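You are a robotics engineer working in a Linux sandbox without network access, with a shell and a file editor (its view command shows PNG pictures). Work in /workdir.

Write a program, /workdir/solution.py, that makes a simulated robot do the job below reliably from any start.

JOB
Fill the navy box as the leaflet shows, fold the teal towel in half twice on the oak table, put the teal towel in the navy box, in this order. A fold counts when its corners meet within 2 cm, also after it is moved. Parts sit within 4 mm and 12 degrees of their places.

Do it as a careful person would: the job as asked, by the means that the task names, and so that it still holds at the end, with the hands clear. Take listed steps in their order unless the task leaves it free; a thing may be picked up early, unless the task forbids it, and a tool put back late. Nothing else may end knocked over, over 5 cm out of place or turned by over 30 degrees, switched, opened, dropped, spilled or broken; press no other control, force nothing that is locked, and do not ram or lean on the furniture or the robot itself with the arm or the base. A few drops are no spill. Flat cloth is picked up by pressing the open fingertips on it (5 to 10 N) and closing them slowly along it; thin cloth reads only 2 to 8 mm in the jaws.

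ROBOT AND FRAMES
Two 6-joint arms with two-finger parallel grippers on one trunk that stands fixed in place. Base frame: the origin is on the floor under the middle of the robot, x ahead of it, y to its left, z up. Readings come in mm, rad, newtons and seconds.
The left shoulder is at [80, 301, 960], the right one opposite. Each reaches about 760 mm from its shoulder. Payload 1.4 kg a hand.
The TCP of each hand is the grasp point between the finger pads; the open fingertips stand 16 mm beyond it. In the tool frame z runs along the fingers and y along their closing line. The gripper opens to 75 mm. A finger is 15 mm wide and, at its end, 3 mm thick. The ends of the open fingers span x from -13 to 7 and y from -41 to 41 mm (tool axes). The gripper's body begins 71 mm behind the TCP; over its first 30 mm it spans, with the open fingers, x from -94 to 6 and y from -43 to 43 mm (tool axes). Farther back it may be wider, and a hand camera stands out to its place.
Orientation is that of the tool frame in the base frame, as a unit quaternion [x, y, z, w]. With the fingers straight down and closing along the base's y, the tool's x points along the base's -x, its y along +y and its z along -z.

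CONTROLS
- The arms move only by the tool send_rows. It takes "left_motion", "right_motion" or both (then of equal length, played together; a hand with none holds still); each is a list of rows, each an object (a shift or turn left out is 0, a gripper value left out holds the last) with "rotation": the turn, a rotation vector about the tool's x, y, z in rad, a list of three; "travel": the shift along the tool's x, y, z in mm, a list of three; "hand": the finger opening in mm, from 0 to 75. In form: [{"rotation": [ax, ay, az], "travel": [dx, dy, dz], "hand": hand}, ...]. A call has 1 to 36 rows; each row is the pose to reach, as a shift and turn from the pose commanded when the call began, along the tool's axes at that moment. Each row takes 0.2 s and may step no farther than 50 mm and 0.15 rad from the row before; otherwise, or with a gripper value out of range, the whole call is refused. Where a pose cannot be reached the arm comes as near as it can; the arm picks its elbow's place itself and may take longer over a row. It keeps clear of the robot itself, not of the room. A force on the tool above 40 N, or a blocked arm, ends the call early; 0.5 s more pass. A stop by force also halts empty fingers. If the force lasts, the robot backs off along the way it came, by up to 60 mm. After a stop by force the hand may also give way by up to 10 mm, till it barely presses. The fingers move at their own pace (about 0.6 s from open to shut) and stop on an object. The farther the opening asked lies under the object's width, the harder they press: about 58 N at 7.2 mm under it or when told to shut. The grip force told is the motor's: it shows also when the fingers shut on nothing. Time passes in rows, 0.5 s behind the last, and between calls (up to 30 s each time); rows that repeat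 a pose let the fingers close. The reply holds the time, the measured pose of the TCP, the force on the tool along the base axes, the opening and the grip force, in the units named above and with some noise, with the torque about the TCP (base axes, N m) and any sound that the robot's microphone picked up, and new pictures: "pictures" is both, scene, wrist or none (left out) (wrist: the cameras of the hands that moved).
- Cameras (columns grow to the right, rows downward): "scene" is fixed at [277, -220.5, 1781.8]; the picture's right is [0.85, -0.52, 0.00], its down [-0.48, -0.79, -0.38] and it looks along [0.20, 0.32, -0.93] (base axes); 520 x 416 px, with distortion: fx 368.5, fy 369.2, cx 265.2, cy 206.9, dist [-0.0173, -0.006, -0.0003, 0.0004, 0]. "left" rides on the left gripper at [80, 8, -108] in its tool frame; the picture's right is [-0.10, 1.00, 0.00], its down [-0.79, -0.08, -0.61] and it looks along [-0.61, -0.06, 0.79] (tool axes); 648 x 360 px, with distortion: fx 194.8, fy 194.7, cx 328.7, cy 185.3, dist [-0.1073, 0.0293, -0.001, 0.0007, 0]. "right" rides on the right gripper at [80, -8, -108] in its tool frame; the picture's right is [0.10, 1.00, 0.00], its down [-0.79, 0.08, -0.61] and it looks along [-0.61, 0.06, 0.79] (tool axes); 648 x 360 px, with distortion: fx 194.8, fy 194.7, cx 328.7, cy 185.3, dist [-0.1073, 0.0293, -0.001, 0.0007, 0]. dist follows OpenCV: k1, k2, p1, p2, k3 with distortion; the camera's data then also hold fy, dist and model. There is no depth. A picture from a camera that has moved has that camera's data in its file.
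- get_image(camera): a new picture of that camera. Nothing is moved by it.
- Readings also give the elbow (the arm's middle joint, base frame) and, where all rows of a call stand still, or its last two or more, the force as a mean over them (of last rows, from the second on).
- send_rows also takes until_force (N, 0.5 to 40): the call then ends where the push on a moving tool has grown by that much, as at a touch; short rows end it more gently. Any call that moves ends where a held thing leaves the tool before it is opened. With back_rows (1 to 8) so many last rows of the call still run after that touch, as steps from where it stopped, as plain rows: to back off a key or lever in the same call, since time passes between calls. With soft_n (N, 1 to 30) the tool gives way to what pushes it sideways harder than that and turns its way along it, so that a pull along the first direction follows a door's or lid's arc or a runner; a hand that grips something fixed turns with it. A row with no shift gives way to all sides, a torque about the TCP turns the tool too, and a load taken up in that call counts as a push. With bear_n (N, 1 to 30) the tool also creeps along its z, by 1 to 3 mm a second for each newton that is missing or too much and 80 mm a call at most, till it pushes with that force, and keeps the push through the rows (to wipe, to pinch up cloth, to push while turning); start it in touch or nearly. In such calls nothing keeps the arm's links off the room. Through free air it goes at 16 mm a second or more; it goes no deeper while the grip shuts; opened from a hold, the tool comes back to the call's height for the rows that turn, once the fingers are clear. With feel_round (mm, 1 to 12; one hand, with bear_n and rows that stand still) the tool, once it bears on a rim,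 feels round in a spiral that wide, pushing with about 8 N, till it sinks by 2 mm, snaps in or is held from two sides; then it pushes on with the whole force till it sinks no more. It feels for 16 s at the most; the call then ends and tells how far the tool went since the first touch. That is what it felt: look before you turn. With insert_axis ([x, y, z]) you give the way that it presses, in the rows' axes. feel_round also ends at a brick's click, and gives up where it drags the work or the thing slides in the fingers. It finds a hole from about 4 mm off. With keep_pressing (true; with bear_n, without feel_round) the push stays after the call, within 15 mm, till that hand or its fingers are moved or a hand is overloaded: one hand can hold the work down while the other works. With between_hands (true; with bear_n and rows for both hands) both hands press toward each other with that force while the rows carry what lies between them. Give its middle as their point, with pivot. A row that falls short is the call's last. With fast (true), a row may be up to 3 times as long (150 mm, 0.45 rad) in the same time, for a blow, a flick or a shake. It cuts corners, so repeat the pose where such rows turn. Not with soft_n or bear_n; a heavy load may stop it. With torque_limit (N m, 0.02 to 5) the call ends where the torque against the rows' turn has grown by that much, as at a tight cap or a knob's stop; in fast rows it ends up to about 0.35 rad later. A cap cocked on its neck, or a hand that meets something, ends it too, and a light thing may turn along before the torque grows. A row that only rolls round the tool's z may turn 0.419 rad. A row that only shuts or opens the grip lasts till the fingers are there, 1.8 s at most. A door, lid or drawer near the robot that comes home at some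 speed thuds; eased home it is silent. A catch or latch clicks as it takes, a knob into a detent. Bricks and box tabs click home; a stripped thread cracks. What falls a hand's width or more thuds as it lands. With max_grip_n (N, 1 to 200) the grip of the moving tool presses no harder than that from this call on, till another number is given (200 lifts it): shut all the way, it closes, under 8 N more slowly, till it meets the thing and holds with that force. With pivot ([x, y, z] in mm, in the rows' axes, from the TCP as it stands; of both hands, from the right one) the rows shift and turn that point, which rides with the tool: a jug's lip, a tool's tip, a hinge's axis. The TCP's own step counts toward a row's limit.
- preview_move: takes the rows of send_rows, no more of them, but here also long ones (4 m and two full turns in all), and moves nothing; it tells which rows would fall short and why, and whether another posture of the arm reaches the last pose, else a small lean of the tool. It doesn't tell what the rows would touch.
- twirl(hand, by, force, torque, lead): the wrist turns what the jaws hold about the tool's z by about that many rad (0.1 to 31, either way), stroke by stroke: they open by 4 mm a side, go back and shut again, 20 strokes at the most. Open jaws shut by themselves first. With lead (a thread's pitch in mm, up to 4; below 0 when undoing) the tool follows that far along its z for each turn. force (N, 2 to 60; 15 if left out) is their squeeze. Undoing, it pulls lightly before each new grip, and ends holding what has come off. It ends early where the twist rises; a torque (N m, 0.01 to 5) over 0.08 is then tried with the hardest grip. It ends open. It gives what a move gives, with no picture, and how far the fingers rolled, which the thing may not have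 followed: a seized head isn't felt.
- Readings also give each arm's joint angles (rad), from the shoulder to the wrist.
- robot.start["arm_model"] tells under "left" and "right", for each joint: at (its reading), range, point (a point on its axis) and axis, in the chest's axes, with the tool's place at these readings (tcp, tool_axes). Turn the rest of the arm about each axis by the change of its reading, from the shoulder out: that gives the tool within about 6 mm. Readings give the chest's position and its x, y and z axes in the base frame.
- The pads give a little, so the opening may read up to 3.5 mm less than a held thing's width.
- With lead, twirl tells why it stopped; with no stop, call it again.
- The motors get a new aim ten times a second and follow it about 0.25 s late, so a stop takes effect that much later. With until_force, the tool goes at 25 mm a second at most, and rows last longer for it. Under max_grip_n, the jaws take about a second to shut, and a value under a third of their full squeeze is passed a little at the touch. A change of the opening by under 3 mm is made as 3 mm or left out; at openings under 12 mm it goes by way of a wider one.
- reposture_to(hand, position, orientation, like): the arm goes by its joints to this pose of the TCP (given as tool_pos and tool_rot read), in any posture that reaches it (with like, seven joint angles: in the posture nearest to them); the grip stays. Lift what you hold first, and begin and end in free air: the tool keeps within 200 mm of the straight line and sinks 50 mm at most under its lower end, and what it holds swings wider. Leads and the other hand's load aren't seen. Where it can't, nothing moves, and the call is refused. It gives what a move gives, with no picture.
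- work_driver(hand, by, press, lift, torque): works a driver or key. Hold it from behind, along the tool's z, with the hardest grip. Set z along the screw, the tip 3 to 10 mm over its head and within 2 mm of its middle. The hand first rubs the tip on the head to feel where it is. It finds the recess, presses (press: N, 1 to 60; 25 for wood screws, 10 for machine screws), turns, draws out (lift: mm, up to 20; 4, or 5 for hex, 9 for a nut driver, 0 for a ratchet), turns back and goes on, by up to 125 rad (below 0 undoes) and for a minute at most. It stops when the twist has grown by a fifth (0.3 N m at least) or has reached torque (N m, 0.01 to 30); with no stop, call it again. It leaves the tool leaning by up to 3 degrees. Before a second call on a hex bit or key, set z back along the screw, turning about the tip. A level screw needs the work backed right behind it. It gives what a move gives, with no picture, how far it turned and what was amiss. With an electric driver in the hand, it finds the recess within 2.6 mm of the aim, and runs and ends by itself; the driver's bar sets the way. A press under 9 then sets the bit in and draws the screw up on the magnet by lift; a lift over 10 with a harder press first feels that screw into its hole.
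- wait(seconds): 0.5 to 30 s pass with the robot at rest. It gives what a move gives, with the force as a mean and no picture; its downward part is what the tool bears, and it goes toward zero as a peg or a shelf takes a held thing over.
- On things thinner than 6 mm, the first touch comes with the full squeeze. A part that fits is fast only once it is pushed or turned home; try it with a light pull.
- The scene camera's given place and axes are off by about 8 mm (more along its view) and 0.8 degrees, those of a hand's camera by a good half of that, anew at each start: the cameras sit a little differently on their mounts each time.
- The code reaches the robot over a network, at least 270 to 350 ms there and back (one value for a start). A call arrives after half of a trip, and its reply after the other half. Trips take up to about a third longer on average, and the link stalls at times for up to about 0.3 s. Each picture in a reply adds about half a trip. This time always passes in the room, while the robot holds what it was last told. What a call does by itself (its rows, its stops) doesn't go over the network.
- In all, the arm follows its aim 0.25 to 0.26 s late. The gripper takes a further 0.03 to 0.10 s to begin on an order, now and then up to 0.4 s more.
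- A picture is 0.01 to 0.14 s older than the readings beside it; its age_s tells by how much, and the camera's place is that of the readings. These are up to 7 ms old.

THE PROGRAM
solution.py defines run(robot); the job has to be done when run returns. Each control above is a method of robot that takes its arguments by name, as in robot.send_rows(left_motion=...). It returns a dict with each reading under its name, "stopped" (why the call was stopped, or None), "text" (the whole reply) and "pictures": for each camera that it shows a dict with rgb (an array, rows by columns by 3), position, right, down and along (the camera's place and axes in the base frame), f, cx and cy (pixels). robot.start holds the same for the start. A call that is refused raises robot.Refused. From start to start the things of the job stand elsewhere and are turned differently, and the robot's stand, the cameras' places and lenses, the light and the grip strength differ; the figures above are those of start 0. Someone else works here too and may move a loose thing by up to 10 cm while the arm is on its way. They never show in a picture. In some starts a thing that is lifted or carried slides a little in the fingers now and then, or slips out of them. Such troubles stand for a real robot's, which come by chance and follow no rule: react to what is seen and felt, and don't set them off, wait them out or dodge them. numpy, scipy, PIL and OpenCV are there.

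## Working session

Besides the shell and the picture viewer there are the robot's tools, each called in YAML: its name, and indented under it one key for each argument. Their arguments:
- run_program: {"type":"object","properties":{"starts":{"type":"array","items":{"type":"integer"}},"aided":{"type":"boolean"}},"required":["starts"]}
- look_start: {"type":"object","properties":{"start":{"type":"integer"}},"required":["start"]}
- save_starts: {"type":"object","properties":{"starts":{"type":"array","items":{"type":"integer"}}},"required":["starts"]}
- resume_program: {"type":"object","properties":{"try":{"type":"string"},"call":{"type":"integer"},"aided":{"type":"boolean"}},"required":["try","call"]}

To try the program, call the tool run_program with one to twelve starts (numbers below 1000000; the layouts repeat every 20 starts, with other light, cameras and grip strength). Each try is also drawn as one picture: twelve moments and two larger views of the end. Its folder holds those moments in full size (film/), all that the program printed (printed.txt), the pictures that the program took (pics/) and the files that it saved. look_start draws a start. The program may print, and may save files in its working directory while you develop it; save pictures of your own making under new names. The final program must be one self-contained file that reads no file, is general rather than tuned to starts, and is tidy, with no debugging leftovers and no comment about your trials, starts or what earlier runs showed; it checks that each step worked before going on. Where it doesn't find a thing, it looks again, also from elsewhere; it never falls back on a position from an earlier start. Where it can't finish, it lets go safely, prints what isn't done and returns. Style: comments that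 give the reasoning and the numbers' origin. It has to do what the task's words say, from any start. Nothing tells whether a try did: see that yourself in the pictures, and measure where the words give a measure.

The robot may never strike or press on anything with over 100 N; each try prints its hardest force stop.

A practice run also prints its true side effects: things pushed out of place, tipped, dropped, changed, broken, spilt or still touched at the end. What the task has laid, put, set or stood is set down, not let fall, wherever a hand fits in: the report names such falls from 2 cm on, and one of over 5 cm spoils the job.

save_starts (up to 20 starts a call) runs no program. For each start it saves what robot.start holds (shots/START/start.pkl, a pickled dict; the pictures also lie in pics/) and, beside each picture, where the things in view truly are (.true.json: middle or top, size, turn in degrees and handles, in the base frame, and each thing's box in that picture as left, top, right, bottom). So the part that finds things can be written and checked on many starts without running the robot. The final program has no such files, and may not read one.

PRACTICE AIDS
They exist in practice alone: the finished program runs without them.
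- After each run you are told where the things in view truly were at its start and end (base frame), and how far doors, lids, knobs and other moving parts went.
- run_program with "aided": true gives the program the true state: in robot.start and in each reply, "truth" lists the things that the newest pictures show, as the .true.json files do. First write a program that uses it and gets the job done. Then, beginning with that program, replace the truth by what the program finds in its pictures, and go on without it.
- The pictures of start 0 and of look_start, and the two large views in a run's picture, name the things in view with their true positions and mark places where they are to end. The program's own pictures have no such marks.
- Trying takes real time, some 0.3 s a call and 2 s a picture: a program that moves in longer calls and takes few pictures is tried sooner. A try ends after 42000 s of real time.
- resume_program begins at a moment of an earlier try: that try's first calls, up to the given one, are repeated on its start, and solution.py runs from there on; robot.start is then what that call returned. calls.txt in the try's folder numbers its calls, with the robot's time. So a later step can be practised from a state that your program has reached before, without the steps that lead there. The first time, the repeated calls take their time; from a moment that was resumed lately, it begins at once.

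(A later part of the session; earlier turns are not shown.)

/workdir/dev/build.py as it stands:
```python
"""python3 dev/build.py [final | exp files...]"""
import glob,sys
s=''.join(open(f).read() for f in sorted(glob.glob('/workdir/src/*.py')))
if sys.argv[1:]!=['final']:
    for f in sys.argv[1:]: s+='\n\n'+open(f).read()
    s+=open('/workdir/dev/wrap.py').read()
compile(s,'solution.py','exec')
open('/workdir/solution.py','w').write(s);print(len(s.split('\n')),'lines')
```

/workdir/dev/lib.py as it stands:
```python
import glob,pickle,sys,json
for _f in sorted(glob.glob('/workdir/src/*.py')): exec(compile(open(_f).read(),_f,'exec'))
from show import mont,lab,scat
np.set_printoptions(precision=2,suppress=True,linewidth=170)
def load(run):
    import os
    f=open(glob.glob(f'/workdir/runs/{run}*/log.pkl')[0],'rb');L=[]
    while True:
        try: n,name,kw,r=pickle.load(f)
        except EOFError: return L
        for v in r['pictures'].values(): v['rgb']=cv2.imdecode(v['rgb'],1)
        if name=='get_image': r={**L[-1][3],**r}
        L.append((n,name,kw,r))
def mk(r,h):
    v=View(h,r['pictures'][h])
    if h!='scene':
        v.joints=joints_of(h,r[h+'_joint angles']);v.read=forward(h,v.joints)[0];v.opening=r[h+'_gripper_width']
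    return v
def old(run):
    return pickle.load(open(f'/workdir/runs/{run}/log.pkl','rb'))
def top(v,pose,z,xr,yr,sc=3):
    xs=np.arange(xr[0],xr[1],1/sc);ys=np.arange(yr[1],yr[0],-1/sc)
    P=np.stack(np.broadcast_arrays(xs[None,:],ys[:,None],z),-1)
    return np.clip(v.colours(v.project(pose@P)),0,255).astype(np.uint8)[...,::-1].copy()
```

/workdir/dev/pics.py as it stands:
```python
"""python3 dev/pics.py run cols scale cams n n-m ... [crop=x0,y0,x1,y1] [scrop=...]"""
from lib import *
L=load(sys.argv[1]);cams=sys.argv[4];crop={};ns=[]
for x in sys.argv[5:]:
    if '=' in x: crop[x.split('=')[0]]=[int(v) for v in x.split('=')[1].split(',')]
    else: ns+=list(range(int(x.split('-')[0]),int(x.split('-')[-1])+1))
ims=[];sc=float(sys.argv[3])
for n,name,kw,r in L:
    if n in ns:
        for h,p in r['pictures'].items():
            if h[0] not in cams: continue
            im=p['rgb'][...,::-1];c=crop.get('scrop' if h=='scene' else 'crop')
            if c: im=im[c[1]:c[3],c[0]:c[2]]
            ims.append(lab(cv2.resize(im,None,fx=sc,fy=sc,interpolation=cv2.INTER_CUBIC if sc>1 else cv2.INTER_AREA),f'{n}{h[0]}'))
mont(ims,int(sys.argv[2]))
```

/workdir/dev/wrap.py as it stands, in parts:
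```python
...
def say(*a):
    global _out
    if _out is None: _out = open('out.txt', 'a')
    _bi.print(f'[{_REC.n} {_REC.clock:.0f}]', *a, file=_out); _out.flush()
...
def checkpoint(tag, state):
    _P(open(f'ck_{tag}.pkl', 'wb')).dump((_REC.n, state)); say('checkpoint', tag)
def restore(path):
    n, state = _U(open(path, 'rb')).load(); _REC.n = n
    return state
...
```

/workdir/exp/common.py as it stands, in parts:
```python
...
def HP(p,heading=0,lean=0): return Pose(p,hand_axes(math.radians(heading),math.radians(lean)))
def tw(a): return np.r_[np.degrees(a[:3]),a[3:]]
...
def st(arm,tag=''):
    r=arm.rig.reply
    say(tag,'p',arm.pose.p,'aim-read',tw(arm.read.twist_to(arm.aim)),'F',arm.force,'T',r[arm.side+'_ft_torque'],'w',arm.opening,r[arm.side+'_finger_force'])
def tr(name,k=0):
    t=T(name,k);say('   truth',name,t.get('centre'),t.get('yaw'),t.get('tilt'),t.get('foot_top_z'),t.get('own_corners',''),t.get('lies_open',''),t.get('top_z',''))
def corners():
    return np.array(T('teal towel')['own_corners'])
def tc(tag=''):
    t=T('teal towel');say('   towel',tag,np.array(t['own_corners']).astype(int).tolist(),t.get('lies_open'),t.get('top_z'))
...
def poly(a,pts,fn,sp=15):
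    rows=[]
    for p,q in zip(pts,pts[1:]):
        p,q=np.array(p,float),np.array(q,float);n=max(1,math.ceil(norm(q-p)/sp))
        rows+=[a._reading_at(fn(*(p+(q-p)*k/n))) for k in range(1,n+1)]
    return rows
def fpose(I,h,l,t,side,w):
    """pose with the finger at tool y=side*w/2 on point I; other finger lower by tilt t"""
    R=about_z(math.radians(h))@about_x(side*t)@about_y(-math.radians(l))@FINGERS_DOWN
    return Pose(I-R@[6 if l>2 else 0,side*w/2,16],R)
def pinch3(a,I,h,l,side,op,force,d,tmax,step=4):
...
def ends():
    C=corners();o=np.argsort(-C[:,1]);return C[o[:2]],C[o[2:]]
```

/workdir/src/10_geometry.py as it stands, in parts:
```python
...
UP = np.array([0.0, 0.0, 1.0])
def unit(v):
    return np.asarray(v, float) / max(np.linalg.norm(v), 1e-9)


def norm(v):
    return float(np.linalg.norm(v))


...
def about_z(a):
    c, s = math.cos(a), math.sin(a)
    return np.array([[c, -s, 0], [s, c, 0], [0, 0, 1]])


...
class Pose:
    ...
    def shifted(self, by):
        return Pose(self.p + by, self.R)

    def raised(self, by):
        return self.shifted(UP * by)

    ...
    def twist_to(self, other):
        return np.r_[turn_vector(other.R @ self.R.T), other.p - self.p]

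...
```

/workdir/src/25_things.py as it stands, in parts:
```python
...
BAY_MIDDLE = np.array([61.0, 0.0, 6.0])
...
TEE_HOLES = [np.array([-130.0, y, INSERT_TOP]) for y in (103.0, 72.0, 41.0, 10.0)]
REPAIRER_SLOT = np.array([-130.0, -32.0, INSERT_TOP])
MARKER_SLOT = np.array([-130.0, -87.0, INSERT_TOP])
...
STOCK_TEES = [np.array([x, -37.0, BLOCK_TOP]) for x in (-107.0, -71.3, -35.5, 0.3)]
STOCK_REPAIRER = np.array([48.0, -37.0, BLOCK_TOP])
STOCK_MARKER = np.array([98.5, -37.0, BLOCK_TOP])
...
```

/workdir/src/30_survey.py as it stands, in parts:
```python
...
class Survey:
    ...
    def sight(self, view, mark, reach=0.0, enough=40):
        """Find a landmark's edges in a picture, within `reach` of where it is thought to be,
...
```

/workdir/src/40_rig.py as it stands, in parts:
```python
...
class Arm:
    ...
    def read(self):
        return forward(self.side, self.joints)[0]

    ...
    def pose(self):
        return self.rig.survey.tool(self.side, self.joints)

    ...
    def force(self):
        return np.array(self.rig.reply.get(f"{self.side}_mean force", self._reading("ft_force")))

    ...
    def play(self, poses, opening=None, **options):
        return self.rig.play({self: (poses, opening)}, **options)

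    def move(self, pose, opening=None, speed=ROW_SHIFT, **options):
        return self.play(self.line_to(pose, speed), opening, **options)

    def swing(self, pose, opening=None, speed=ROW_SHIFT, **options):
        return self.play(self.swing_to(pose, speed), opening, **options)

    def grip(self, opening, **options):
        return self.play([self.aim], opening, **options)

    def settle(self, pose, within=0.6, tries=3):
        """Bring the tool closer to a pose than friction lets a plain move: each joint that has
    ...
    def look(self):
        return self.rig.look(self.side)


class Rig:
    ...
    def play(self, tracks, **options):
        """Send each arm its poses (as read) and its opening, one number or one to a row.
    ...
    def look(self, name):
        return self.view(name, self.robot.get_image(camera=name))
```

View /workdir/view/a.png

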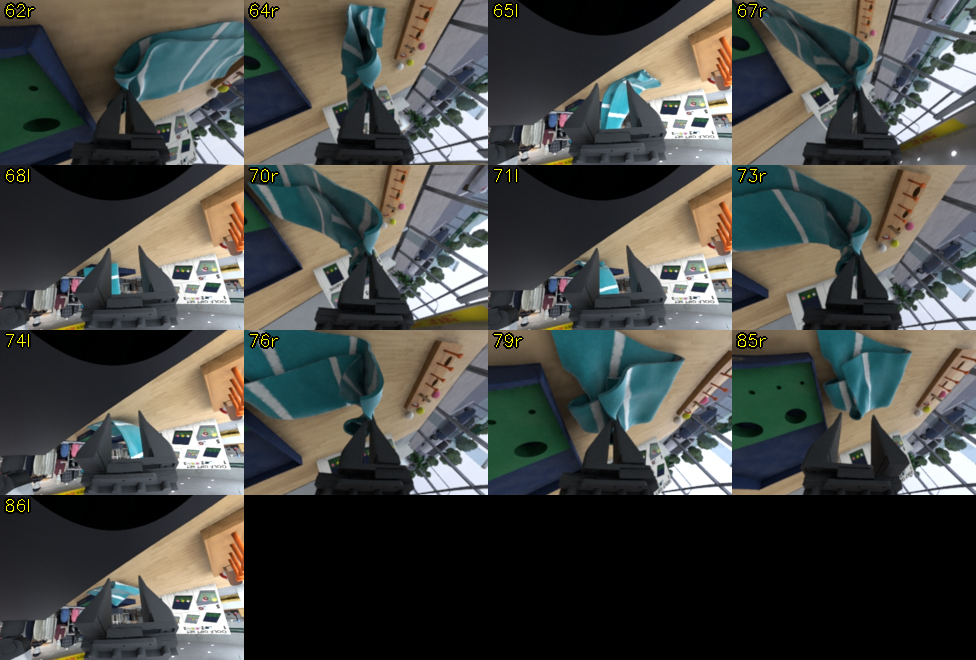

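```bash
cd /workdir
cat > exp/e9.py <<'E'
def fold2c(s,xin=60,op=44,bite=34,force=9,d=6,tmax=22,l=12,over=0,tend=12,pics=True):
    rig=s.rig;R=rig.right;L=rig.left
    R.swing(HP([300,-250,850],50,35));rig.look('scene');tc()
    el,er=ends();ey=unit((el.mean(0)-er.mean(0))*[1,1,0]);ex=np.cross(ey,UP);h=math.degrees(math.atan2(ex[1],ex[0]))
    c=el[np.argmin(el[:,1])];W=(c-er.mean(0))@ey;cl=(c+ex*xin)*[1,1,0]+[0,0,741+d];say('W',W)
    I=cl-ey*bite
    say(pinch3(L,I,h,l,-1,op,force,d,tmax));L.look()
    f=lambda u,z,t:fpose(cl-ey*u+UP*z,h,l+u/W*6,math.radians(t),-1,4)
    def go(pts,sp):
        L.play(poly(L,pts,f,sp),0);L.look();rig.look('scene');tc(pts[-1]);st(L)
    r=W/2-bite
    arc=lambda a,k=1:(W/2-r*math.cos(math.radians(a))*k,r*math.sin(math.radians(a))*k*.9)
    go([(bite,0,22),(bite+4,25,22),(*arc(30),18),(*arc(55),14)],14)
    go([(*arc(55),14),(*arc(75),12),(*arc(95),12),(*arc(115),12)],14)
    go([(*arc(115),12),(*arc(135),12),(*arc(155),12),(W-bite+over,30,tend)],12)
    checkpoint('f2held',s)
    go([(W-bite+over,30,tend),(W-bite+over,16,tend)],6)
    L.play([L.aim.shifted(-ey*w/2) for w in(12,24,36)],[14,26,38]);L.look();tc('open')
    L.move(L.pose.shifted(-ey*25+UP*8),speed=6);L.look();tc('wipe')
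    L.move(L.pose.raised(70),speed=15);L.look()
    L.swing(HP([300,200,900],0));rig.look('scene');tc()
    checkpoint('f2',s)
E
cat > exp/r.py <<'E'
def run(robot):
    s=restore('/workdir/runs/016_start3/ck_f1.pkl');fold2c(s)
E
python3 dev/build.py exp/common.py exp/e9.py exp/r.py
```

```text
975 lines
```

resume_program:
  try: "016_start3"
  call: 52
  aided: true

```text
start 3: the program ran to its end; ended at 137 s after 29 calls; force stops 0; side effects: none; picture: runs/019_start3/film.png
truly, at the start (base frame, mm): white gift ball middle [634.0, 341.0, 761.0], turned -126.0 degrees; yellow gift ball middle [635.0, 433.0, 761.0], turned 81.0 degrees; pink gift ball middle [538.0, 486.0, 761.0], turned 173.0 degrees; orange golf tee middle [349.0, 337.0, 781.0], turned -92.0 degrees; orange golf tee middle [384.0, 337.0, 781.0], turned -92.0 degrees; orange golf tee middle [420.0, 335.0, 781.0], turned -92.0 degrees; orange golf tee middle [456.0, 334.0, 781.0], turned -92.0 degrees; silver pitch repairer middle [504.0, 331.0, 782.0], turned -92.0 degrees; red ball marker middle [554.0, 329.0, 766.0], turned -92.0 degrees; teal towel middle [476.0, 81.0, 743.0], its own corners [[322.0, 271.0, 743.0], [342.0, -109.0, 743.0], [620.0, -105.0, 743.0], [601.0, 275.0, 745.0]], 100% lying open; oak table top [640.0, 50.0, 740.0], turned -90.0 degrees; navy box top [561.0, -285.0, 746.0], turned -90.0 degrees; wooden stock block middle [457.0, 370.0, 751.0], turned -92.0 degrees; navy box middle [500.0, -285.0, 757.0], turned -90.0 degrees
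truly, at the end (base frame, mm): white gift ball middle [634.0, 341.0, 761.0], turned -126.0 degrees; yellow gift ball middle [635.0, 433.0, 761.0], turned 81.0 degrees; pink gift ball middle [538.0, 486.0, 761.0], turned 173.0 degrees; silver pitch repairer middle [504.0, 331.0, 782.0], turned -92.0 degrees; red ball marker middle [554.0, 329.0, 766.0], turned -92.0 degrees; teal towel middle [419.0, -43.0, 753.0], its own corners [[343.0, -146.0, 754.0], [350.0, -117.0, 748.0], [346.0, -122.0, 743.0], [352.0, -132.0, 765.0]], 28% lying open; oak table top [640.0, 50.0, 740.0], turned -90.0 degrees; navy box top [561.0, -285.0, 746.0], turned -90.0 degrees; navy box middle [500.0, -285.0, 757.0], turned -90.0 degrees; wooden stock block middle [457.0, 370.0, 751.0], turned -92.0 degrees
```

```bash
cd /workdir && cat runs/019_start3/out.txt | cut -c1-200 | grep -v aim-read| head -30; python3 dev/pics.py 019 4 0.55 ls 60-120 crop=80,0,568,330 scrop=120,110,420,380
```

```text
[54 101]    towel  [[372, 244, 749], [351, -117, 749], [346, -124, 743], [375, 256, 743]] 0.53 762.0
[54 101] W 365.25512467391144
[60 111] F 8.4 zi 747.3 zo 741.3 stops 0 w 8.6 F 8.4
[64 115]    towel (np.float64(97.37829478818169), np.float64(109.57371437340616), 14) [[383, 190, 862], [350, -109, 749], [345, -115, 743], [395, 191, 853]] 0.41 877.0
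[67 119]    towel (np.float64(245.44028437855738), np.float64(121.2320854028323), 12) [[369, 43, 876], [350, -109, 749], [345, -115, 743], [382, 45, 865]] 0.28 891.0
[70 123]    towel (np.float64(331.25512467391144), 30, 12) [[357, -50, 786], [350, -109, 749], [345, -115, 743], [368, -46, 771]] 0.25 799.0
[70 123] checkpoint f2held
[73 126]    towel (np.float64(331.25512467391144), 16, 12) [[356, -60, 789], [350, -109, 749], [345, -115, 743], [372, -50, 772]] 0.25 793.0
[75 128]    towel open [[345, -122, 785], [350, -110, 749], [346, -115, 743], [358, -114, 786]] 0.26 791.0
[77 131]    towel wipe [[343, -146, 755], [350, -117, 748], [346, -122, 743], [352, -132, 764]] 0.28 779.0
[81 137]    towel  [[343, -146, 754], [350, -117, 748], [346, -122, 743], [352, -132, 765]] 0.28 779.0
[81 137] checkpoint f2
[81 137] real 110
```

View /workdir/view/a.png

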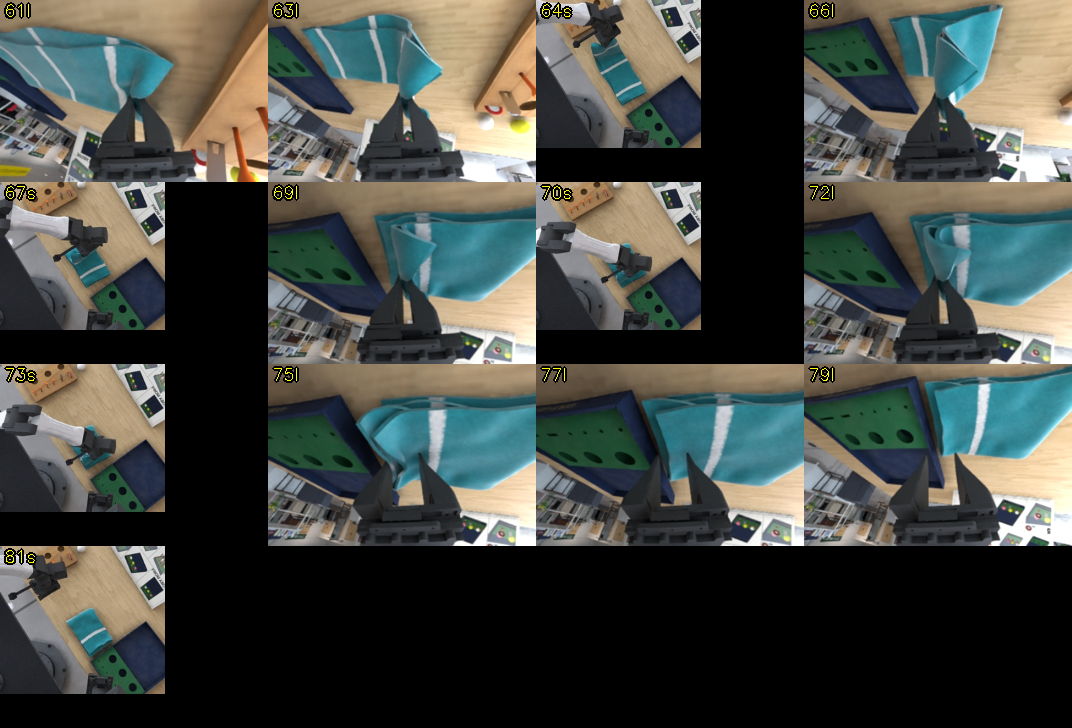

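```bash
cd /workdir
cat > exp/e10.py <<'E'
def carry(s,xin=60,op=52,bite=42,force=10,d=12,tmax=30,l=22):
    rig=s.rig;R=rig.right;L=rig.left
    R.swing(HP([330,-130,860],0,10));R.look();tc()
    C=corners();h=-3;ex=about_z(math.radians(h))[:,0];ey=np.cross(UP,ex)
    c=np.array([C[:,0].mean(),C[:,1].min(),741+d])+ex*xin
    I=c+ey*bite
    say(pinch3(R,I,h,l,1,op,force,d,tmax));R.look();tc()
    bay=s.box.pose@BAY_MIDDLE;E=bay+[-70+xin,-95+bite,8]
    f=lambda x,y,z,hh,ll,t:fpose(np.array([x,y,z]),hh,ll,math.radians(t),1,8)
    def go(pts,sp):
        R.play(poly(R,pts,f,sp),0);R.look();rig.look('scene');tc(np.round(pts[-1]));st(R)
    P=[(*I,h,l,tmax),(*(I+[0,3,30]),h,l,25),(*(I+[0,30,110]),h,l,15),(*(I+[20,50,200]),0,l+3,10)]
    go(P[:3],14);go(P[2:],16)
    checkpoint('hang',s)
    Q=[P[-1],(E[0],I[1]+20,I[2]+200,0,l+8,10),(E[0],bay[1]+95,I[2]+200,0,l+8,10),(E[0],bay[1]+85,E[2]+150,0,l+6,10),(E[0],bay[1]+40,E[2]+115,0,l+3,12),(E[0],E[1]+25,E[2]+55,0,l,15),(E[0],E[1],E[2]+22,0,l,15)]
    go(Q[:3],20);go(Q[2:5],12);go(Q[4:],10)
    R.play([R.aim.shifted(-ey*w/2) for w in(12,24,32)],[20,32,40]);R.look();tc('open')
    R.move(R.pose.raised(80),speed=15);R.look();tc('up')
    R.swing(HP([300,-400,900],0));rig.look('scene');tc()
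E
cat > exp/r.py <<'E'
def run(robot):
    s=restore('/workdir/runs/019_start3/ck_f2held.pkl');rig=s.rig;R=rig.right;L=rig.left;ey=np.array([0.07,1,0])
    L.play([L.aim.shifted(ey*k*4-UP*k*2) for k in(1,2,3)],0)
    L.play([L.aim.shifted(-ey*w/2) for w in(12,24,36)],[18,30,42]);L.look();tc('open')
    L.move(L.pose.shifted(-ey*15+UP*15),speed=6);L.look();tc('wipe')
    L.move(L.pose.raised(70),speed=15);L.look()
    L.swing(HP([250,300,900],0));rig.look('scene');tc()
    checkpoint('f2',s)
    carry(s)
E
python3 dev/build.py exp/common.py exp/e10.py exp/r.py
```

```text
979 lines
```

resume_program:
  try: "019_start3"
  call: 70
  aided: true

```text
start 3: the program ran to its end; ended at 180 s after 40 calls; force stops 0; side effects: none; picture: runs/020_start3/film.png
truly, at the start (base frame, mm): white gift ball middle [634.0, 341.0, 761.0], turned -126.0 degrees; yellow gift ball middle [635.0, 433.0, 761.0], turned 81.0 degrees; pink gift ball middle [538.0, 486.0, 761.0], turned 173.0 degrees; orange golf tee middle [349.0, 337.0, 781.0], turned -92.0 degrees; orange golf tee middle [384.0, 337.0, 781.0], turned -92.0 degrees; orange golf tee middle [420.0, 335.0, 781.0], turned -92.0 degrees; orange golf tee middle [456.0, 334.0, 781.0], turned -92.0 degrees; silver pitch repairer middle [504.0, 331.0, 782.0], turned -92.0 degrees; red ball marker middle [554.0, 329.0, 766.0], turned -92.0 degrees; teal towel middle [476.0, 81.0, 743.0], its own corners [[322.0, 271.0, 743.0], [342.0, -109.0, 743.0], [620.0, -105.0, 743.0], [601.0, 275.0, 745.0]], 100% lying open; oak table top [640.0, 50.0, 740.0], turned -90.0 degrees; navy box top [561.0, -285.0, 746.0], turned -90.0 degrees; wooden stock block middle [457.0, 370.0, 751.0], turned -92.0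 degrees; navy box middle [500.0, -285.0, 757.0], turned -90.0 degrees
truly, at the end (base frame, mm): white gift ball middle [634.0, 341.0, 761.0], turned -126.0 degrees; yellow gift ball middle [635.0, 433.0, 761.0], turned 81.0 degrees; pink gift ball middle [538.0, 486.0, 761.0], turned 173.0 degrees; orange golf tee middle [349.0, 337.0, 781.0], turned -92.0 degrees; orange golf tee middle [384.0, 337.0, 781.0], turned -92.0 degrees; orange golf tee middle [420.0, 335.0, 781.0], turned -92.0 degrees; orange golf tee middle [456.0, 334.0, 781.0], turned -92.0 degrees; silver pitch repairer middle [504.0, 331.0, 782.0], turned -92.0 degrees; red ball marker middle [554.0, 329.0, 766.0], turned -92.0 degrees; teal towel middle [544.0, -279.0, 759.0], its own corners [[479.0, -388.0, 752.0], [479.0, -358.0, 754.0], [479.0, -356.0, 749.0], [481.0, -373.0, 771.0]], 28% lying open; oak table top [640.0, 50.0, 740.0], turned -90.0 degrees; navy box top [561.0, -285.0, 746.0], turned -90.0 degrees; navy box middle [500.0, -285.0, 757.0], turned -90.0 degrees; wooden stock block middle [457.0, 370.0, 751.0], turned -92.0 degrees
```

```bash
cd /workdir && cat runs/020_start3/out.txt | cut -c1-200 | grep -v aim-read| head -30; python3 dev/pics.py 020 5 0.5 rs 78-130 crop=80,0,568,330 scrop=140,180,420,416
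```

```text
[73 127]    towel open [[342, -113, 792], [349, -109, 749], [346, -115, 743], [353, -104, 792]] 0.25 799.0
[75 130]    towel wipe [[342, -138, 751], [349, -109, 748], [346, -115, 743], [350, -124, 765]] 0.28 777.0
[79 136]    towel  [[342, -138, 751], [349, -109, 748], [346, -115, 743], [350, -124, 765]] 0.28 777.0
[79 136] checkpoint f2
[81 140]    towel  [[342, -138, 751], [349, -109, 748], [346, -115, 743], [350, -124, 765]] 0.28 777.0
[88 152] F 9.6 zi 757.7 zo 743.4 stops 0 w 7.0 F 5.0
[89 152]    towel  [[385, -147, 762], [370, -121, 753], [369, -125, 748], [375, -129, 776]] 0.25 785.0
[92 155]    towel [409. -69. 863.  -3.  22.  15.] [[352, -105, 891], [344, -95, 857], [344, -97, 850], [344, -82, 891]] 0.17 892.0
[95 158]    towel [429. -49. 953.   0.  25.  10.] [[377, -88, 985], [371, -84, 948], [373, -91, 944], [363, -55, 985]] 0.11 988.0
[95 158] checkpoint hang
[98 162]    towel [ 551. -190.  953.    0.   30.   10.] [[493, -227, 978], [488, -221, 941], [490, -228, 938], [481, -192, 976]] 0.11 986.0
[101 166]    towel [ 551. -245.  869.    0.   25.   12.] [[496, -285, 901], [487, -275, 869], [487, -279, 863], [484, -250, 903]] 0.16 906.0
[104 171]    towel [ 551. -338.  776.    0.   22.   15.] [[492, -373, 807], [483, -354, 778], [482, -353, 771], [487, -348, 813]] 0.25 813.0
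[106 173]    towel open [[481, -388, 753], [479, -358, 754], [479, -356, 749], [481, -372, 771]] 0.28 786.0
[108 176]    towel up [[479, -388, 752], [479, -358, 754], [479, -356, 749], [481, -373, 771]] 0.28 783.0
[110 179]    towel  [[479, -388, 752], [479, -358, 754], [479, -356, 749], [481, -373, 771]] 0.28 783.0
[110 179] real 165
```

View /workdir/view/a.png

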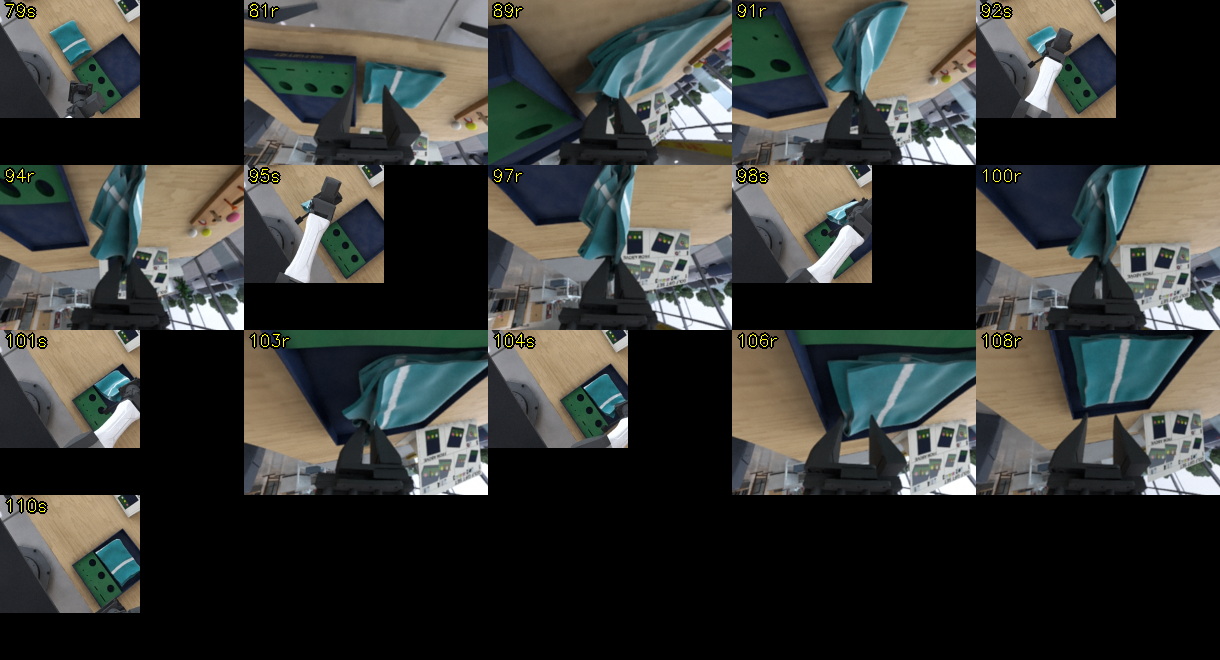

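```bash
cd /workdir
cat > exp/e11.py <<'E'
def truth_part(name,near):
    t=min(_REC.truth[name],key=lambda t:norm(np.array(t['centre'])-near));return t
def part(s,name,src,dst,top,gz,hp,hq,op,l=0):
    rig=s.rig;R=rig.right;S=rig.survey;blk=s.blk2;box=s.box
    G=lambda:blk.pose@HP(src*[1,1,0]+[0,0,top-gz],hp,l)
    R.swing(G().raised(70),op);v=R.look();say(S.sight(v,blk,10),blk.pose.p,tw(R.pose.twist_to(v.tool)))
    R.move(G().raised(gz+24));R.settle(G().raised(gz+24));v=R.look();say(S.sight(v,blk),tw(R.pose.twist_to(v.tool)))
    R.move(G(),speed=8);R.settle(G());R.look();st(R,'at');say(G().p,truth_part(name,G().p))
    R.grip(0,max_grip_n=25);st(R,'shut');R.look()
    R.move(G().raised(45),speed=6);st(R,'up');R.look();say(truth_part(name,R.pose.p))
    H=lambda z:box.pose@HP(dst+[0,0,z],hq,l)
    L=top-2-gz
    R.move(G().raised(75));R.swing(H(L+70));R.move(H(L+25));v=R.look();say(S.sight(v,box),tw(R.pose.twist_to(v.tool)))
    R.move(H(L+6),speed=8);R.settle(H(L+6));v=R.look();say(S.sight(v,box),tw(R.pose.twist_to(v.tool)));st(R,'over');say(box.pose@dst,truth_part(name,R.pose.p))
    checkpoint('over'+name[:3],s)
    for z in(0,-6,-12,-18):
        R.move(H(L+z),speed=3);st(R,z)
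        if R.force[2]>7: break
    R.look();say(truth_part(name,R.pose.p))
    R.grip(op);R.move(R.pose.raised(60),speed=12);R.look();say(truth_part(name,box.pose@dst))
E
cat > exp/r.py <<'E'
def run(robot):
    s=restore('/workdir/runs/007_start3/ck_moved.pkl');rig=s.rig
    rig.left.swing(HP([250,400,900],0))
    part(s,'orange golf tee',STOCK_TEES[0],TEE_HOLES[3],76-4,4,30,0,30)
    part(s,'silver pitch repairer',STOCK_REPAIRER,REPAIRER_SLOT,78-4,4,90,90,24,15)
E
python3 dev/build.py exp/common.py exp/e11.py exp/r.py
```

```text
976 lines
```

resume_program:
  try: "007_start3"
  call: 64
  aided: true

```text
start 3: the program ran to its end; ended at 184 s after 65 calls; force stops 0; side effects: none; picture: runs/021_start3/film.png
truly, at the start (base frame, mm): white gift ball middle [634.0, 341.0, 761.0], turned -126.0 degrees; yellow gift ball middle [635.0, 433.0, 761.0], turned 81.0 degrees; pink gift ball middle [538.0, 486.0, 761.0], turned 173.0 degrees; orange golf tee middle [349.0, 337.0, 781.0], turned -92.0 degrees; orange golf tee middle [384.0, 337.0, 781.0], turned -92.0 degrees; orange golf tee middle [420.0, 335.0, 781.0], turned -92.0 degrees; orange golf tee middle [456.0, 334.0, 781.0], turned -92.0 degrees; silver pitch repairer middle [504.0, 331.0, 782.0], turned -92.0 degrees; red ball marker middle [554.0, 329.0, 766.0], turned -92.0 degrees; teal towel middle [476.0, 81.0, 743.0], its own corners [[322.0, 271.0, 743.0], [342.0, -109.0, 743.0], [620.0, -105.0, 743.0], [601.0, 275.0, 745.0]], 100% lying open; oak table top [640.0, 50.0, 740.0], turned -90.0 degrees; navy box top [561.0, -285.0, 746.0], turned -90.0 degrees; wooden stock block middle [457.0, 370.0, 751.0], turned -92.0 degrees; navy box middle [500.0, -285.0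, 757.0], turned -90.0 degrees
truly, at the end (base frame, mm): white gift ball middle [634.0, 341.0, 761.0], turned -126.0 degrees; yellow gift ball middle [635.0, 433.0, 761.0], turned 81.0 degrees; pink gift ball middle [538.0, 486.0, 761.0], turned 173.0 degrees; orange golf tee middle [412.0, -292.0, 767.0], turned 51.0 degrees; orange golf tee middle [363.0, -36.0, 786.0], turned -92.0 degrees; orange golf tee middle [402.0, -36.0, 786.0], turned -90.0 degrees; orange golf tee middle [438.0, -37.0, 786.0], turned -91.0 degrees; silver pitch repairer middle [368.0, -317.0, 782.0], turned -90.0 degrees; red ball marker middle [536.0, -32.0, 771.0], turned -88.0 degrees; teal towel middle [476.0, 81.0, 743.0], its own corners [[322.0, 271.0, 743.0], [342.0, -109.0, 743.0], [620.0, -105.0, 743.0], [601.0, 275.0, 745.0]], 100% lying open; oak table top [640.0, 50.0, 740.0], turned -90.0 degrees; navy box top [561.0, -285.0, 746.0], turned -90.0 degrees; navy box middle [500.0, -285.0, 757.0], turned -90.0 degrees; wooden stock block middle [435.0, 1.0, 756.0], turned -89.0 degrees
```

```bash
cd /workdir && cat runs/021_start3/out.txt | sed -e "s/'name': //; s/'box.*//; s/aim-read/ar/; s/ T \[.*\] w/ w/" | cut -c1-220 | head -50; python3 dev/pics.py 021 5 1 r 65-150 crop=210,60,450,270
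```

```text
[67 103] True [434.85  -0.07 746.05] [-0.04  0.03 -0.   -0.08 -0.08 -0.22]
[72 108] True [-0.05  0.1   0.02 -0.26 -0.04 -0.4 ]
[77 114] at p [328.99 -38.38 816.46] ar [-0.12  0.09  0.18  1.26  0.19 -6.75] F [-0.5 -0.5  2.9] w 30.0 0.1
[77 114] [329.59 -39.82 814.99] {'orange golf tee', 'centre': [329.0, -37.0, 785.0], 'size': [12.0, 12.0, 70.0], 'yaw': -89.0, 'tilt': 4, 'foot_top_z': [750.0, 821.0]}
[78 116] shut p [329.32 -38.68 815.35] ar [-0.08  0.06  0.12  0.9   0.5  -5.61] F [-0.67 -0.44  2.22] w 10.1 22.7
[80 120] up p [328.5  -41.41 855.49] ar [ 0.3  -0.31 -0.12  1.04  1.52  4.65] F [-0.4 -0.3 -0.6] w 10.1 22.8
[81 120] {'orange golf tee', 'centre': [328.0, -40.0, 825.0], 'size': [12.0, 12.0, 70.0], 'yaw': -88.0, 'tilt': 4, 'foot_top_z': [790.0, 861.0]}
[85 125] True [ 0.06 -0.09  0.01  0.16  0.21  0.41]
[89 130] True [ 0.04 -0.04  0.05  0.34  0.3  -0.23]
[89 130] over p [ 370.24 -274.99  837.6 ] ar [-0.07 -0.45 -0.05  1.84 -0.06  3.04] F [-0.4  0.1 -1.4] w 10.1 22.8
[89 130] [ 370. -275.  766.] {'orange golf tee', 'centre': [370.0, -275.0, 808.0], 'size': [12.0, 12.0, 70.0], 'yaw': -120.0, 'tilt': 3, 'foot_top_z': [773.0, 844.0]}
[89 130] checkpoint overora
[90 132] 0 p [ 371.83 -274.88  834.64] ar [-0.03  0.44  0.06 -1.81 -0.1  -2.79] F [0.6 0.2 0.6] w 10.1 22.9
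[91 134] -6 p [ 372.09 -274.87  829.79] ar [-0.04  0.55  0.06 -2.07 -0.11 -3.98] F [0.2 0.6 1. ] w 10.1 22.2
[92 136] -12 p [ 372.17 -274.86  828.95] ar [-0.04  0.55  0.06 -2.08 -0.11 -9.21] F [ 0.3 -0.3  7.4] w 10.1 23.0
[93 136] {'orange golf tee', 'centre': [373.0, -275.0, 801.0], 'size': [12.0, 12.0, 70.0], 'yaw': -120.0, 'tilt': 2, 'foot_top_z': [766.0, 836.0]}
[96 140] {'orange golf tee', 'centre': [412.0, -292.0, 767.0], 'size': [12.0, 12.0, 70.0], 'yaw': 51.0, 'tilt': 118, 'foot_top_z': [744.0, 791.0]}
[98 144] True [435.95   2.96 747.12] [-0.08  0.24 -0.02 -0.53 -1.21  0.26]
[103 149] True [-0.06  0.18  0.02 -0.71 -0.83 -0.22]
[108 156] at p [484.22 -31.74 817.36] ar [ 0.21 -0.4   0.21  1.34  0.85  3.87] F [ 0.7 -0.4  0.1] w 23.4 0.0
[108 156] [485.47 -32.35 816.38] {'silver pitch repairer', 'centre': [483.0, -35.0, 787.0], 'size': [22.0, 4.0, 72.0], 'yaw': -89.0, 'tilt': 0, 'foot_top_z': [751.0, 823.0]}
[109 158] shut p [485.71 -30.77 819.59] ar [-0.01 -0.07  0.21 -0.15 -0.11  1.53] F [ 0.25 -0.2   0.19] w 3.1 28.1
[111 161] up p [483.84 -35.16 855.71] ar [ 0.3  -0.31  0.02  1.59  2.8   5.8 ] F [-3.4 -1.9 -1. ] w 3.1 27.6
[112 161] {'silver pitch repairer', 'centre': [480.0, -37.0, 825.0], 'size': [22.0, 4.0, 72.0], 'yaw': -88.0, 'tilt': 0, 'foot_top_z': [789.0, 861.0]}
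[116 167] True [ 0.04 -0.13  0.22  0.31 -0.3   0.39]
[121 173] True [-0.11 -0.02  0.05 -0.04 -0.69 -0.08]
[121 173] over p [ 368.97 -317.19  839.79] ar [-0.06  0.09  0.14 -1.01  0.56  0.58] F [-0.6  0.1  0.4] w 3.1 28.1
[121 173] [ 370. -317.  766.] {'silver pitch repairer', 'centre': [367.0, -318.0, 807.0], 'size': [22.0, 4.0, 72.0], 'yaw': -90.0, 'tilt': 1, 'foot_top_z': [771.0, 843.0]}
[121 173] checkpoint oversil
[122 175] 0 p [ 371.01 -317.67  835.81] ar [ 0.21  0.16 -0.1  -1.02  0.67 -1.84] F [0.  0.5 0. ] w 3.1 27.6
[123 176] -6 p [ 370.55 -317.63  830.56] ar [ 0.21  0.22 -0.1  -0.57  0.63 -2.6 ] F [-0.4  0.4 -1.2] w 3.1 28.1
[124 178] -12 p [ 370.28 -317.6   823.49] ar [ 0.2   0.03 -0.21 -0.3   0.6  -1.48] F [ 0.1  0.3 -0.8] w 3.1 28.3
[125 179] -18 p [ 370.04 -317.24  818.04] ar [ 0.08 -0.05 -0.11 -0.06  0.24 -2.02] F [-0.6 -0.1  1. ] w 3.1 27.5
[126 179] {'silver pitch repairer', 'centre': [368.0, -318.0, 785.0], 'size': [22.0, 4.0, 72.0], 'yaw': -90.0, 'tilt': 1, 'foot_top_z': [749.0, 822.0]}
[129 183] {'silver pitch repairer', 'centre': [368.0, -317.0, 782.0], 'size': [22.0, 4.0, 72.0], 'yaw': -90.0, 'tilt': 0, 'foot_top_z': [746.0, 818.0]}
[129 183] real 87
```

View /workdir/view/a.png

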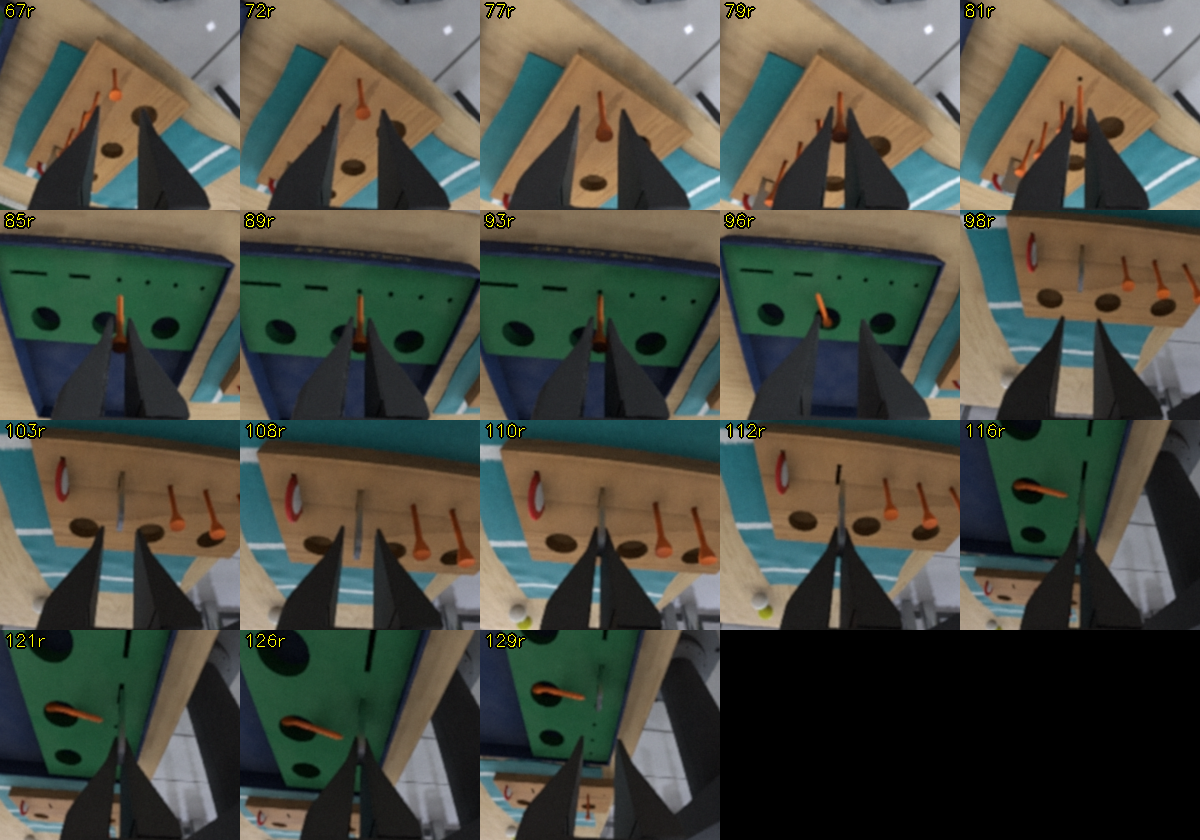

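```bash
cd /workdir
cat > exp/r.py <<'E'
def run(robot):
    s=restore('/workdir/runs/021_start3/ck_overora.pkl');rig=s.rig;R=rig.right
    R.move(R.pose.raised(-9),speed=3);st(R,'touch');R.look();say(truth_part('orange golf tee',R.pose.p))
    R.play([R.aim]*3,bear_n=8,feel_round=5);say(rig.reply['text']);st(R);R.look();say(truth_part('orange golf tee',R.pose.p));tr('navy box')
    R.play([R.aim]*2);st(R,'still')
    R.grip(30);st(R,'open');R.move(R.pose.raised(60),speed=12);st(R,'up');R.look();say(truth_part('orange golf tee',R.pose.p))
    q=rig.reply['right_joint angles']
    rig.reply=robot.reposture_to(hand='right',position=R.read.p.tolist(),orientation=Rotation.from_matrix(R.read.R).as_quat().tolist(),like=q);say(rig.reply['text'][:300]);st(R,'repost')
    say(robot.preview_move(right_motion=[{'travel':[0,0,0]}]))
    part(s,'red ball marker',STOCK_MARKER,MARKER_SLOT,46-4,0,90,90,24,15)
E
sed -i 's/L=top-2-gz/L=top-2-gz/' exp/e11.py; python3 dev/build.py exp/common.py exp/e11.py exp/r.py
```

```text
981 lines
```

resume_program:
  try: "021_start3"
  call: 89
  aided: true

```text
start 3: the program ran to its end; ended at 158 s after 10 calls; force stops 0; side effects: none; picture: runs/022_start3/film.png
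truly, at the start (base frame, mm): white gift ball middle [634.0, 341.0, 761.0], turned -126.0 degrees; yellow gift ball middle [635.0, 433.0, 761.0], turned 81.0 degrees; pink gift ball middle [538.0, 486.0, 761.0], turned 173.0 degrees; orange golf tee middle [349.0, 337.0, 781.0], turned -92.0 degrees; orange golf tee middle [384.0, 337.0, 781.0], turned -92.0 degrees; orange golf tee middle [420.0, 335.0, 781.0], turned -92.0 degrees; orange golf tee middle [456.0, 334.0, 781.0], turned -92.0 degrees; silver pitch repairer middle [504.0, 331.0, 782.0], turned -92.0 degrees; red ball marker middle [554.0, 329.0, 766.0], turned -92.0 degrees; teal towel middle [476.0, 81.0, 743.0], its own corners [[322.0, 271.0, 743.0], [342.0, -109.0, 743.0], [620.0, -105.0, 743.0], [601.0, 275.0, 745.0]], 100% lying open; oak table top [640.0, 50.0, 740.0], turned -90.0 degrees; navy box top [561.0, -285.0, 746.0], turned -90.0 degrees; wooden stock block middle [457.0, 370.0, 751.0], turned -92.0 degrees; navy box middle [500.0, -285.0, 757.0], turned -90.0 degrees
truly, at the end (base frame, mm): white gift ball middle [634.0, 341.0, 761.0], turned -126.0 degrees; yellow gift ball middle [635.0, 433.0, 761.0], turned 81.0 degrees; pink gift ball middle [538.0, 486.0, 761.0], turned 173.0 degrees; orange golf tee middle [415.0, -296.0, 767.0], turned 97.0 degrees; orange golf tee middle [363.0, -36.0, 786.0], turned -92.0 degrees; orange golf tee middle [402.0, -36.0, 786.0], turned -90.0 degrees; orange golf tee middle [438.0, -37.0, 786.0], turned -91.0 degrees; silver pitch repairer middle [483.0, -35.0, 787.0], turned -89.0 degrees; red ball marker middle [536.0, -32.0, 771.0], turned -88.0 degrees; teal towel middle [476.0, 81.0, 743.0], its own corners [[322.0, 271.0, 743.0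], [342.0, -109.0, 743.0], [620.0, -105.0, 743.0], [601.0, 275.0, 745.0]], 100% lying open; oak table top [640.0, 50.0, 740.0], turned -90.0 degrees; navy box top [561.0, -285.0, 746.0], turned -90.0 degrees; navy box middle [500.0, -285.0, 757.0], turned -90.0 degrees; wooden stock block middle [435.0, 1.0, 756.0], turned -89.0 degrees
), opening, **options)
                     ~~~~~~~~~~~~~^^^^^^^^^^^^^
  File "solution.py", line 704, in swing_to
    side, end = self.side, self._reading_at(pose)
                           ~~~~~~~~~~~~~~~~^^^^^^
  File "solution.py", line 693, in _reading_at
    raise Trouble(f"the {self.side} arm cannot reach {np.round(pose.p)}")
<run_path>.Trouble: the right arm cannot reach [535. -35. 857.]
```

```bash
cd /workdir && cat runs/022_start3/out.txt | grep -v '^\(left\|right\|chest\)' | sed -e "s/'name': //; s/'size[^]]*]//; s/aim-read/ar/; s/ T \[.*\] w/ w/" | cut -c1-420 | head -50
```

```text
[90 133] touch p [ 371.34 -274.11  830.38] ar [ 0.03  0.29 -0.05 -1.09 -0.92 -1.88] F [-0.7 -0.9  0.6] w 10.1 22.8
[91 133] {'orange golf tee', 'centre': [372.0, -275.0, 802.0], , 'yaw': -120.0, 'tilt': 3, 'foot_top_z': [766.0, 837.0]}
[92 151] clock: 150.8
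the right tool went since the first touch: [1.9, -3.6, -0.6]
[92 151]  p [ 373.82 -279.71  828.02] ar [0. 0. 0. 0. 0. 0.] F [-0.11  0.05  8.64] w 10.1 22.8
[93 151] {'orange golf tee', 'centre': [374.0, -277.0, 801.0], , 'yaw': -120.0, 'tilt': 4, 'foot_top_z': [765.0, 836.0]}
[93 151]    truth navy box [500.0, -285.0, 757.0] -90.0 0 [740.0, 774.0]   
[94 152] still p [ 374.17 -279.99  827.78] ar [ 0.11  0.17  0.07 -0.36  0.28  0.21] F [0.93 1.26 9.44] w 10.1 22.6
[95 154] open p [ 373.22 -278.86  829.18] ar [-0.29  0.04  0.04  0.6  -0.86 -1.21] F [0.44 0.23 0.06] w 30.4 0.0
[96 156] up p [ 367.88 -287.01  871.76] ar [ 1.95 -1.19 -0.06  5.1   8.21 18.01] F [ 0.7  0.5 -0.8] w 30.4 0.0
[97 156] {'orange golf tee', 'centre': [415.0, -296.0, 767.0], , 'yaw': 97.0, 'tilt': 117, 'foot_top_z': [744.0, 791.0]}
[98 158] clock: 157.8
[98 158] repost p [ 368.36 -287.    871.67] ar [ 1.95 -1.08 -0.06  4.62  8.2  18.07] F [-0.1  0.1  0. ] w 30.4 0.0
[99 158] {'stopped': None, 'text': 'every row is in reach', 'every row is in reach': '', 'truth': [{'white gift ball', 'centre': [634.0, 341.0, 761.0], , 'yaw': -126.0, 'tilt': 0, 'foot_top_z': [740.0, 783.0]}, {'name': 'yellow gift ball', 'centre': [635.0, 433.0, 761.0], 'size': [43.0, 43.0, 43.0], 'yaw': 81.0, 'tilt': 0, 'foot_top_z': [740.0, 783.0]}, {'name': 'pink gift ball', 'centre': [538.0, 486.0, 761.0], 'siz
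[99 158] Traceback (most recent call last):
  File "solution.py", line 978, in run
    try: _real_run(_REC)
         ~~~~~~~~~^^^^^^
  File "solution.py", line 928, in run
    part(s,'red ball marker',STOCK_MARKER,MARKER_SLOT,46-4,0,90,90,24,15)
    ~~~~^^^^^^^^^^^^^^^^^^^^^^^^^^^^^^^^^^^^^^^^^^^^^^^^^^^^^^^^^^^^^^^^^
  File "solution.py", line 902, in part
    R.swing(G().raised(70),op);v=R.look();say(S.sight(v,blk,10),blk.pose.p,tw(R.pose.twist_to(v.tool)))
    ~~~~~~~^^^^^^^^^^^^^^^^^^^
  File "solution.py", line 723, in swing
    return self.play(self.swing_to(pose, speed), opening, **options)
                     ~~~~~~~~~~~~~^^^^^^^^^^^^^
  File "solution.py", line 704, in swing_to
    side, end = self.side, self._reading_at(pose)
                           ~~~~~~~~~~~~~~~~^^^^^^
  File "solution.py", line 693, in _reading_at
    raise Trouble(f"the {self.side} arm cannot reach {np.round(pose.p)}")
<run_path>.Trouble: the right arm cannot reach [535. -35. 857.]

[99 158] real 28
```

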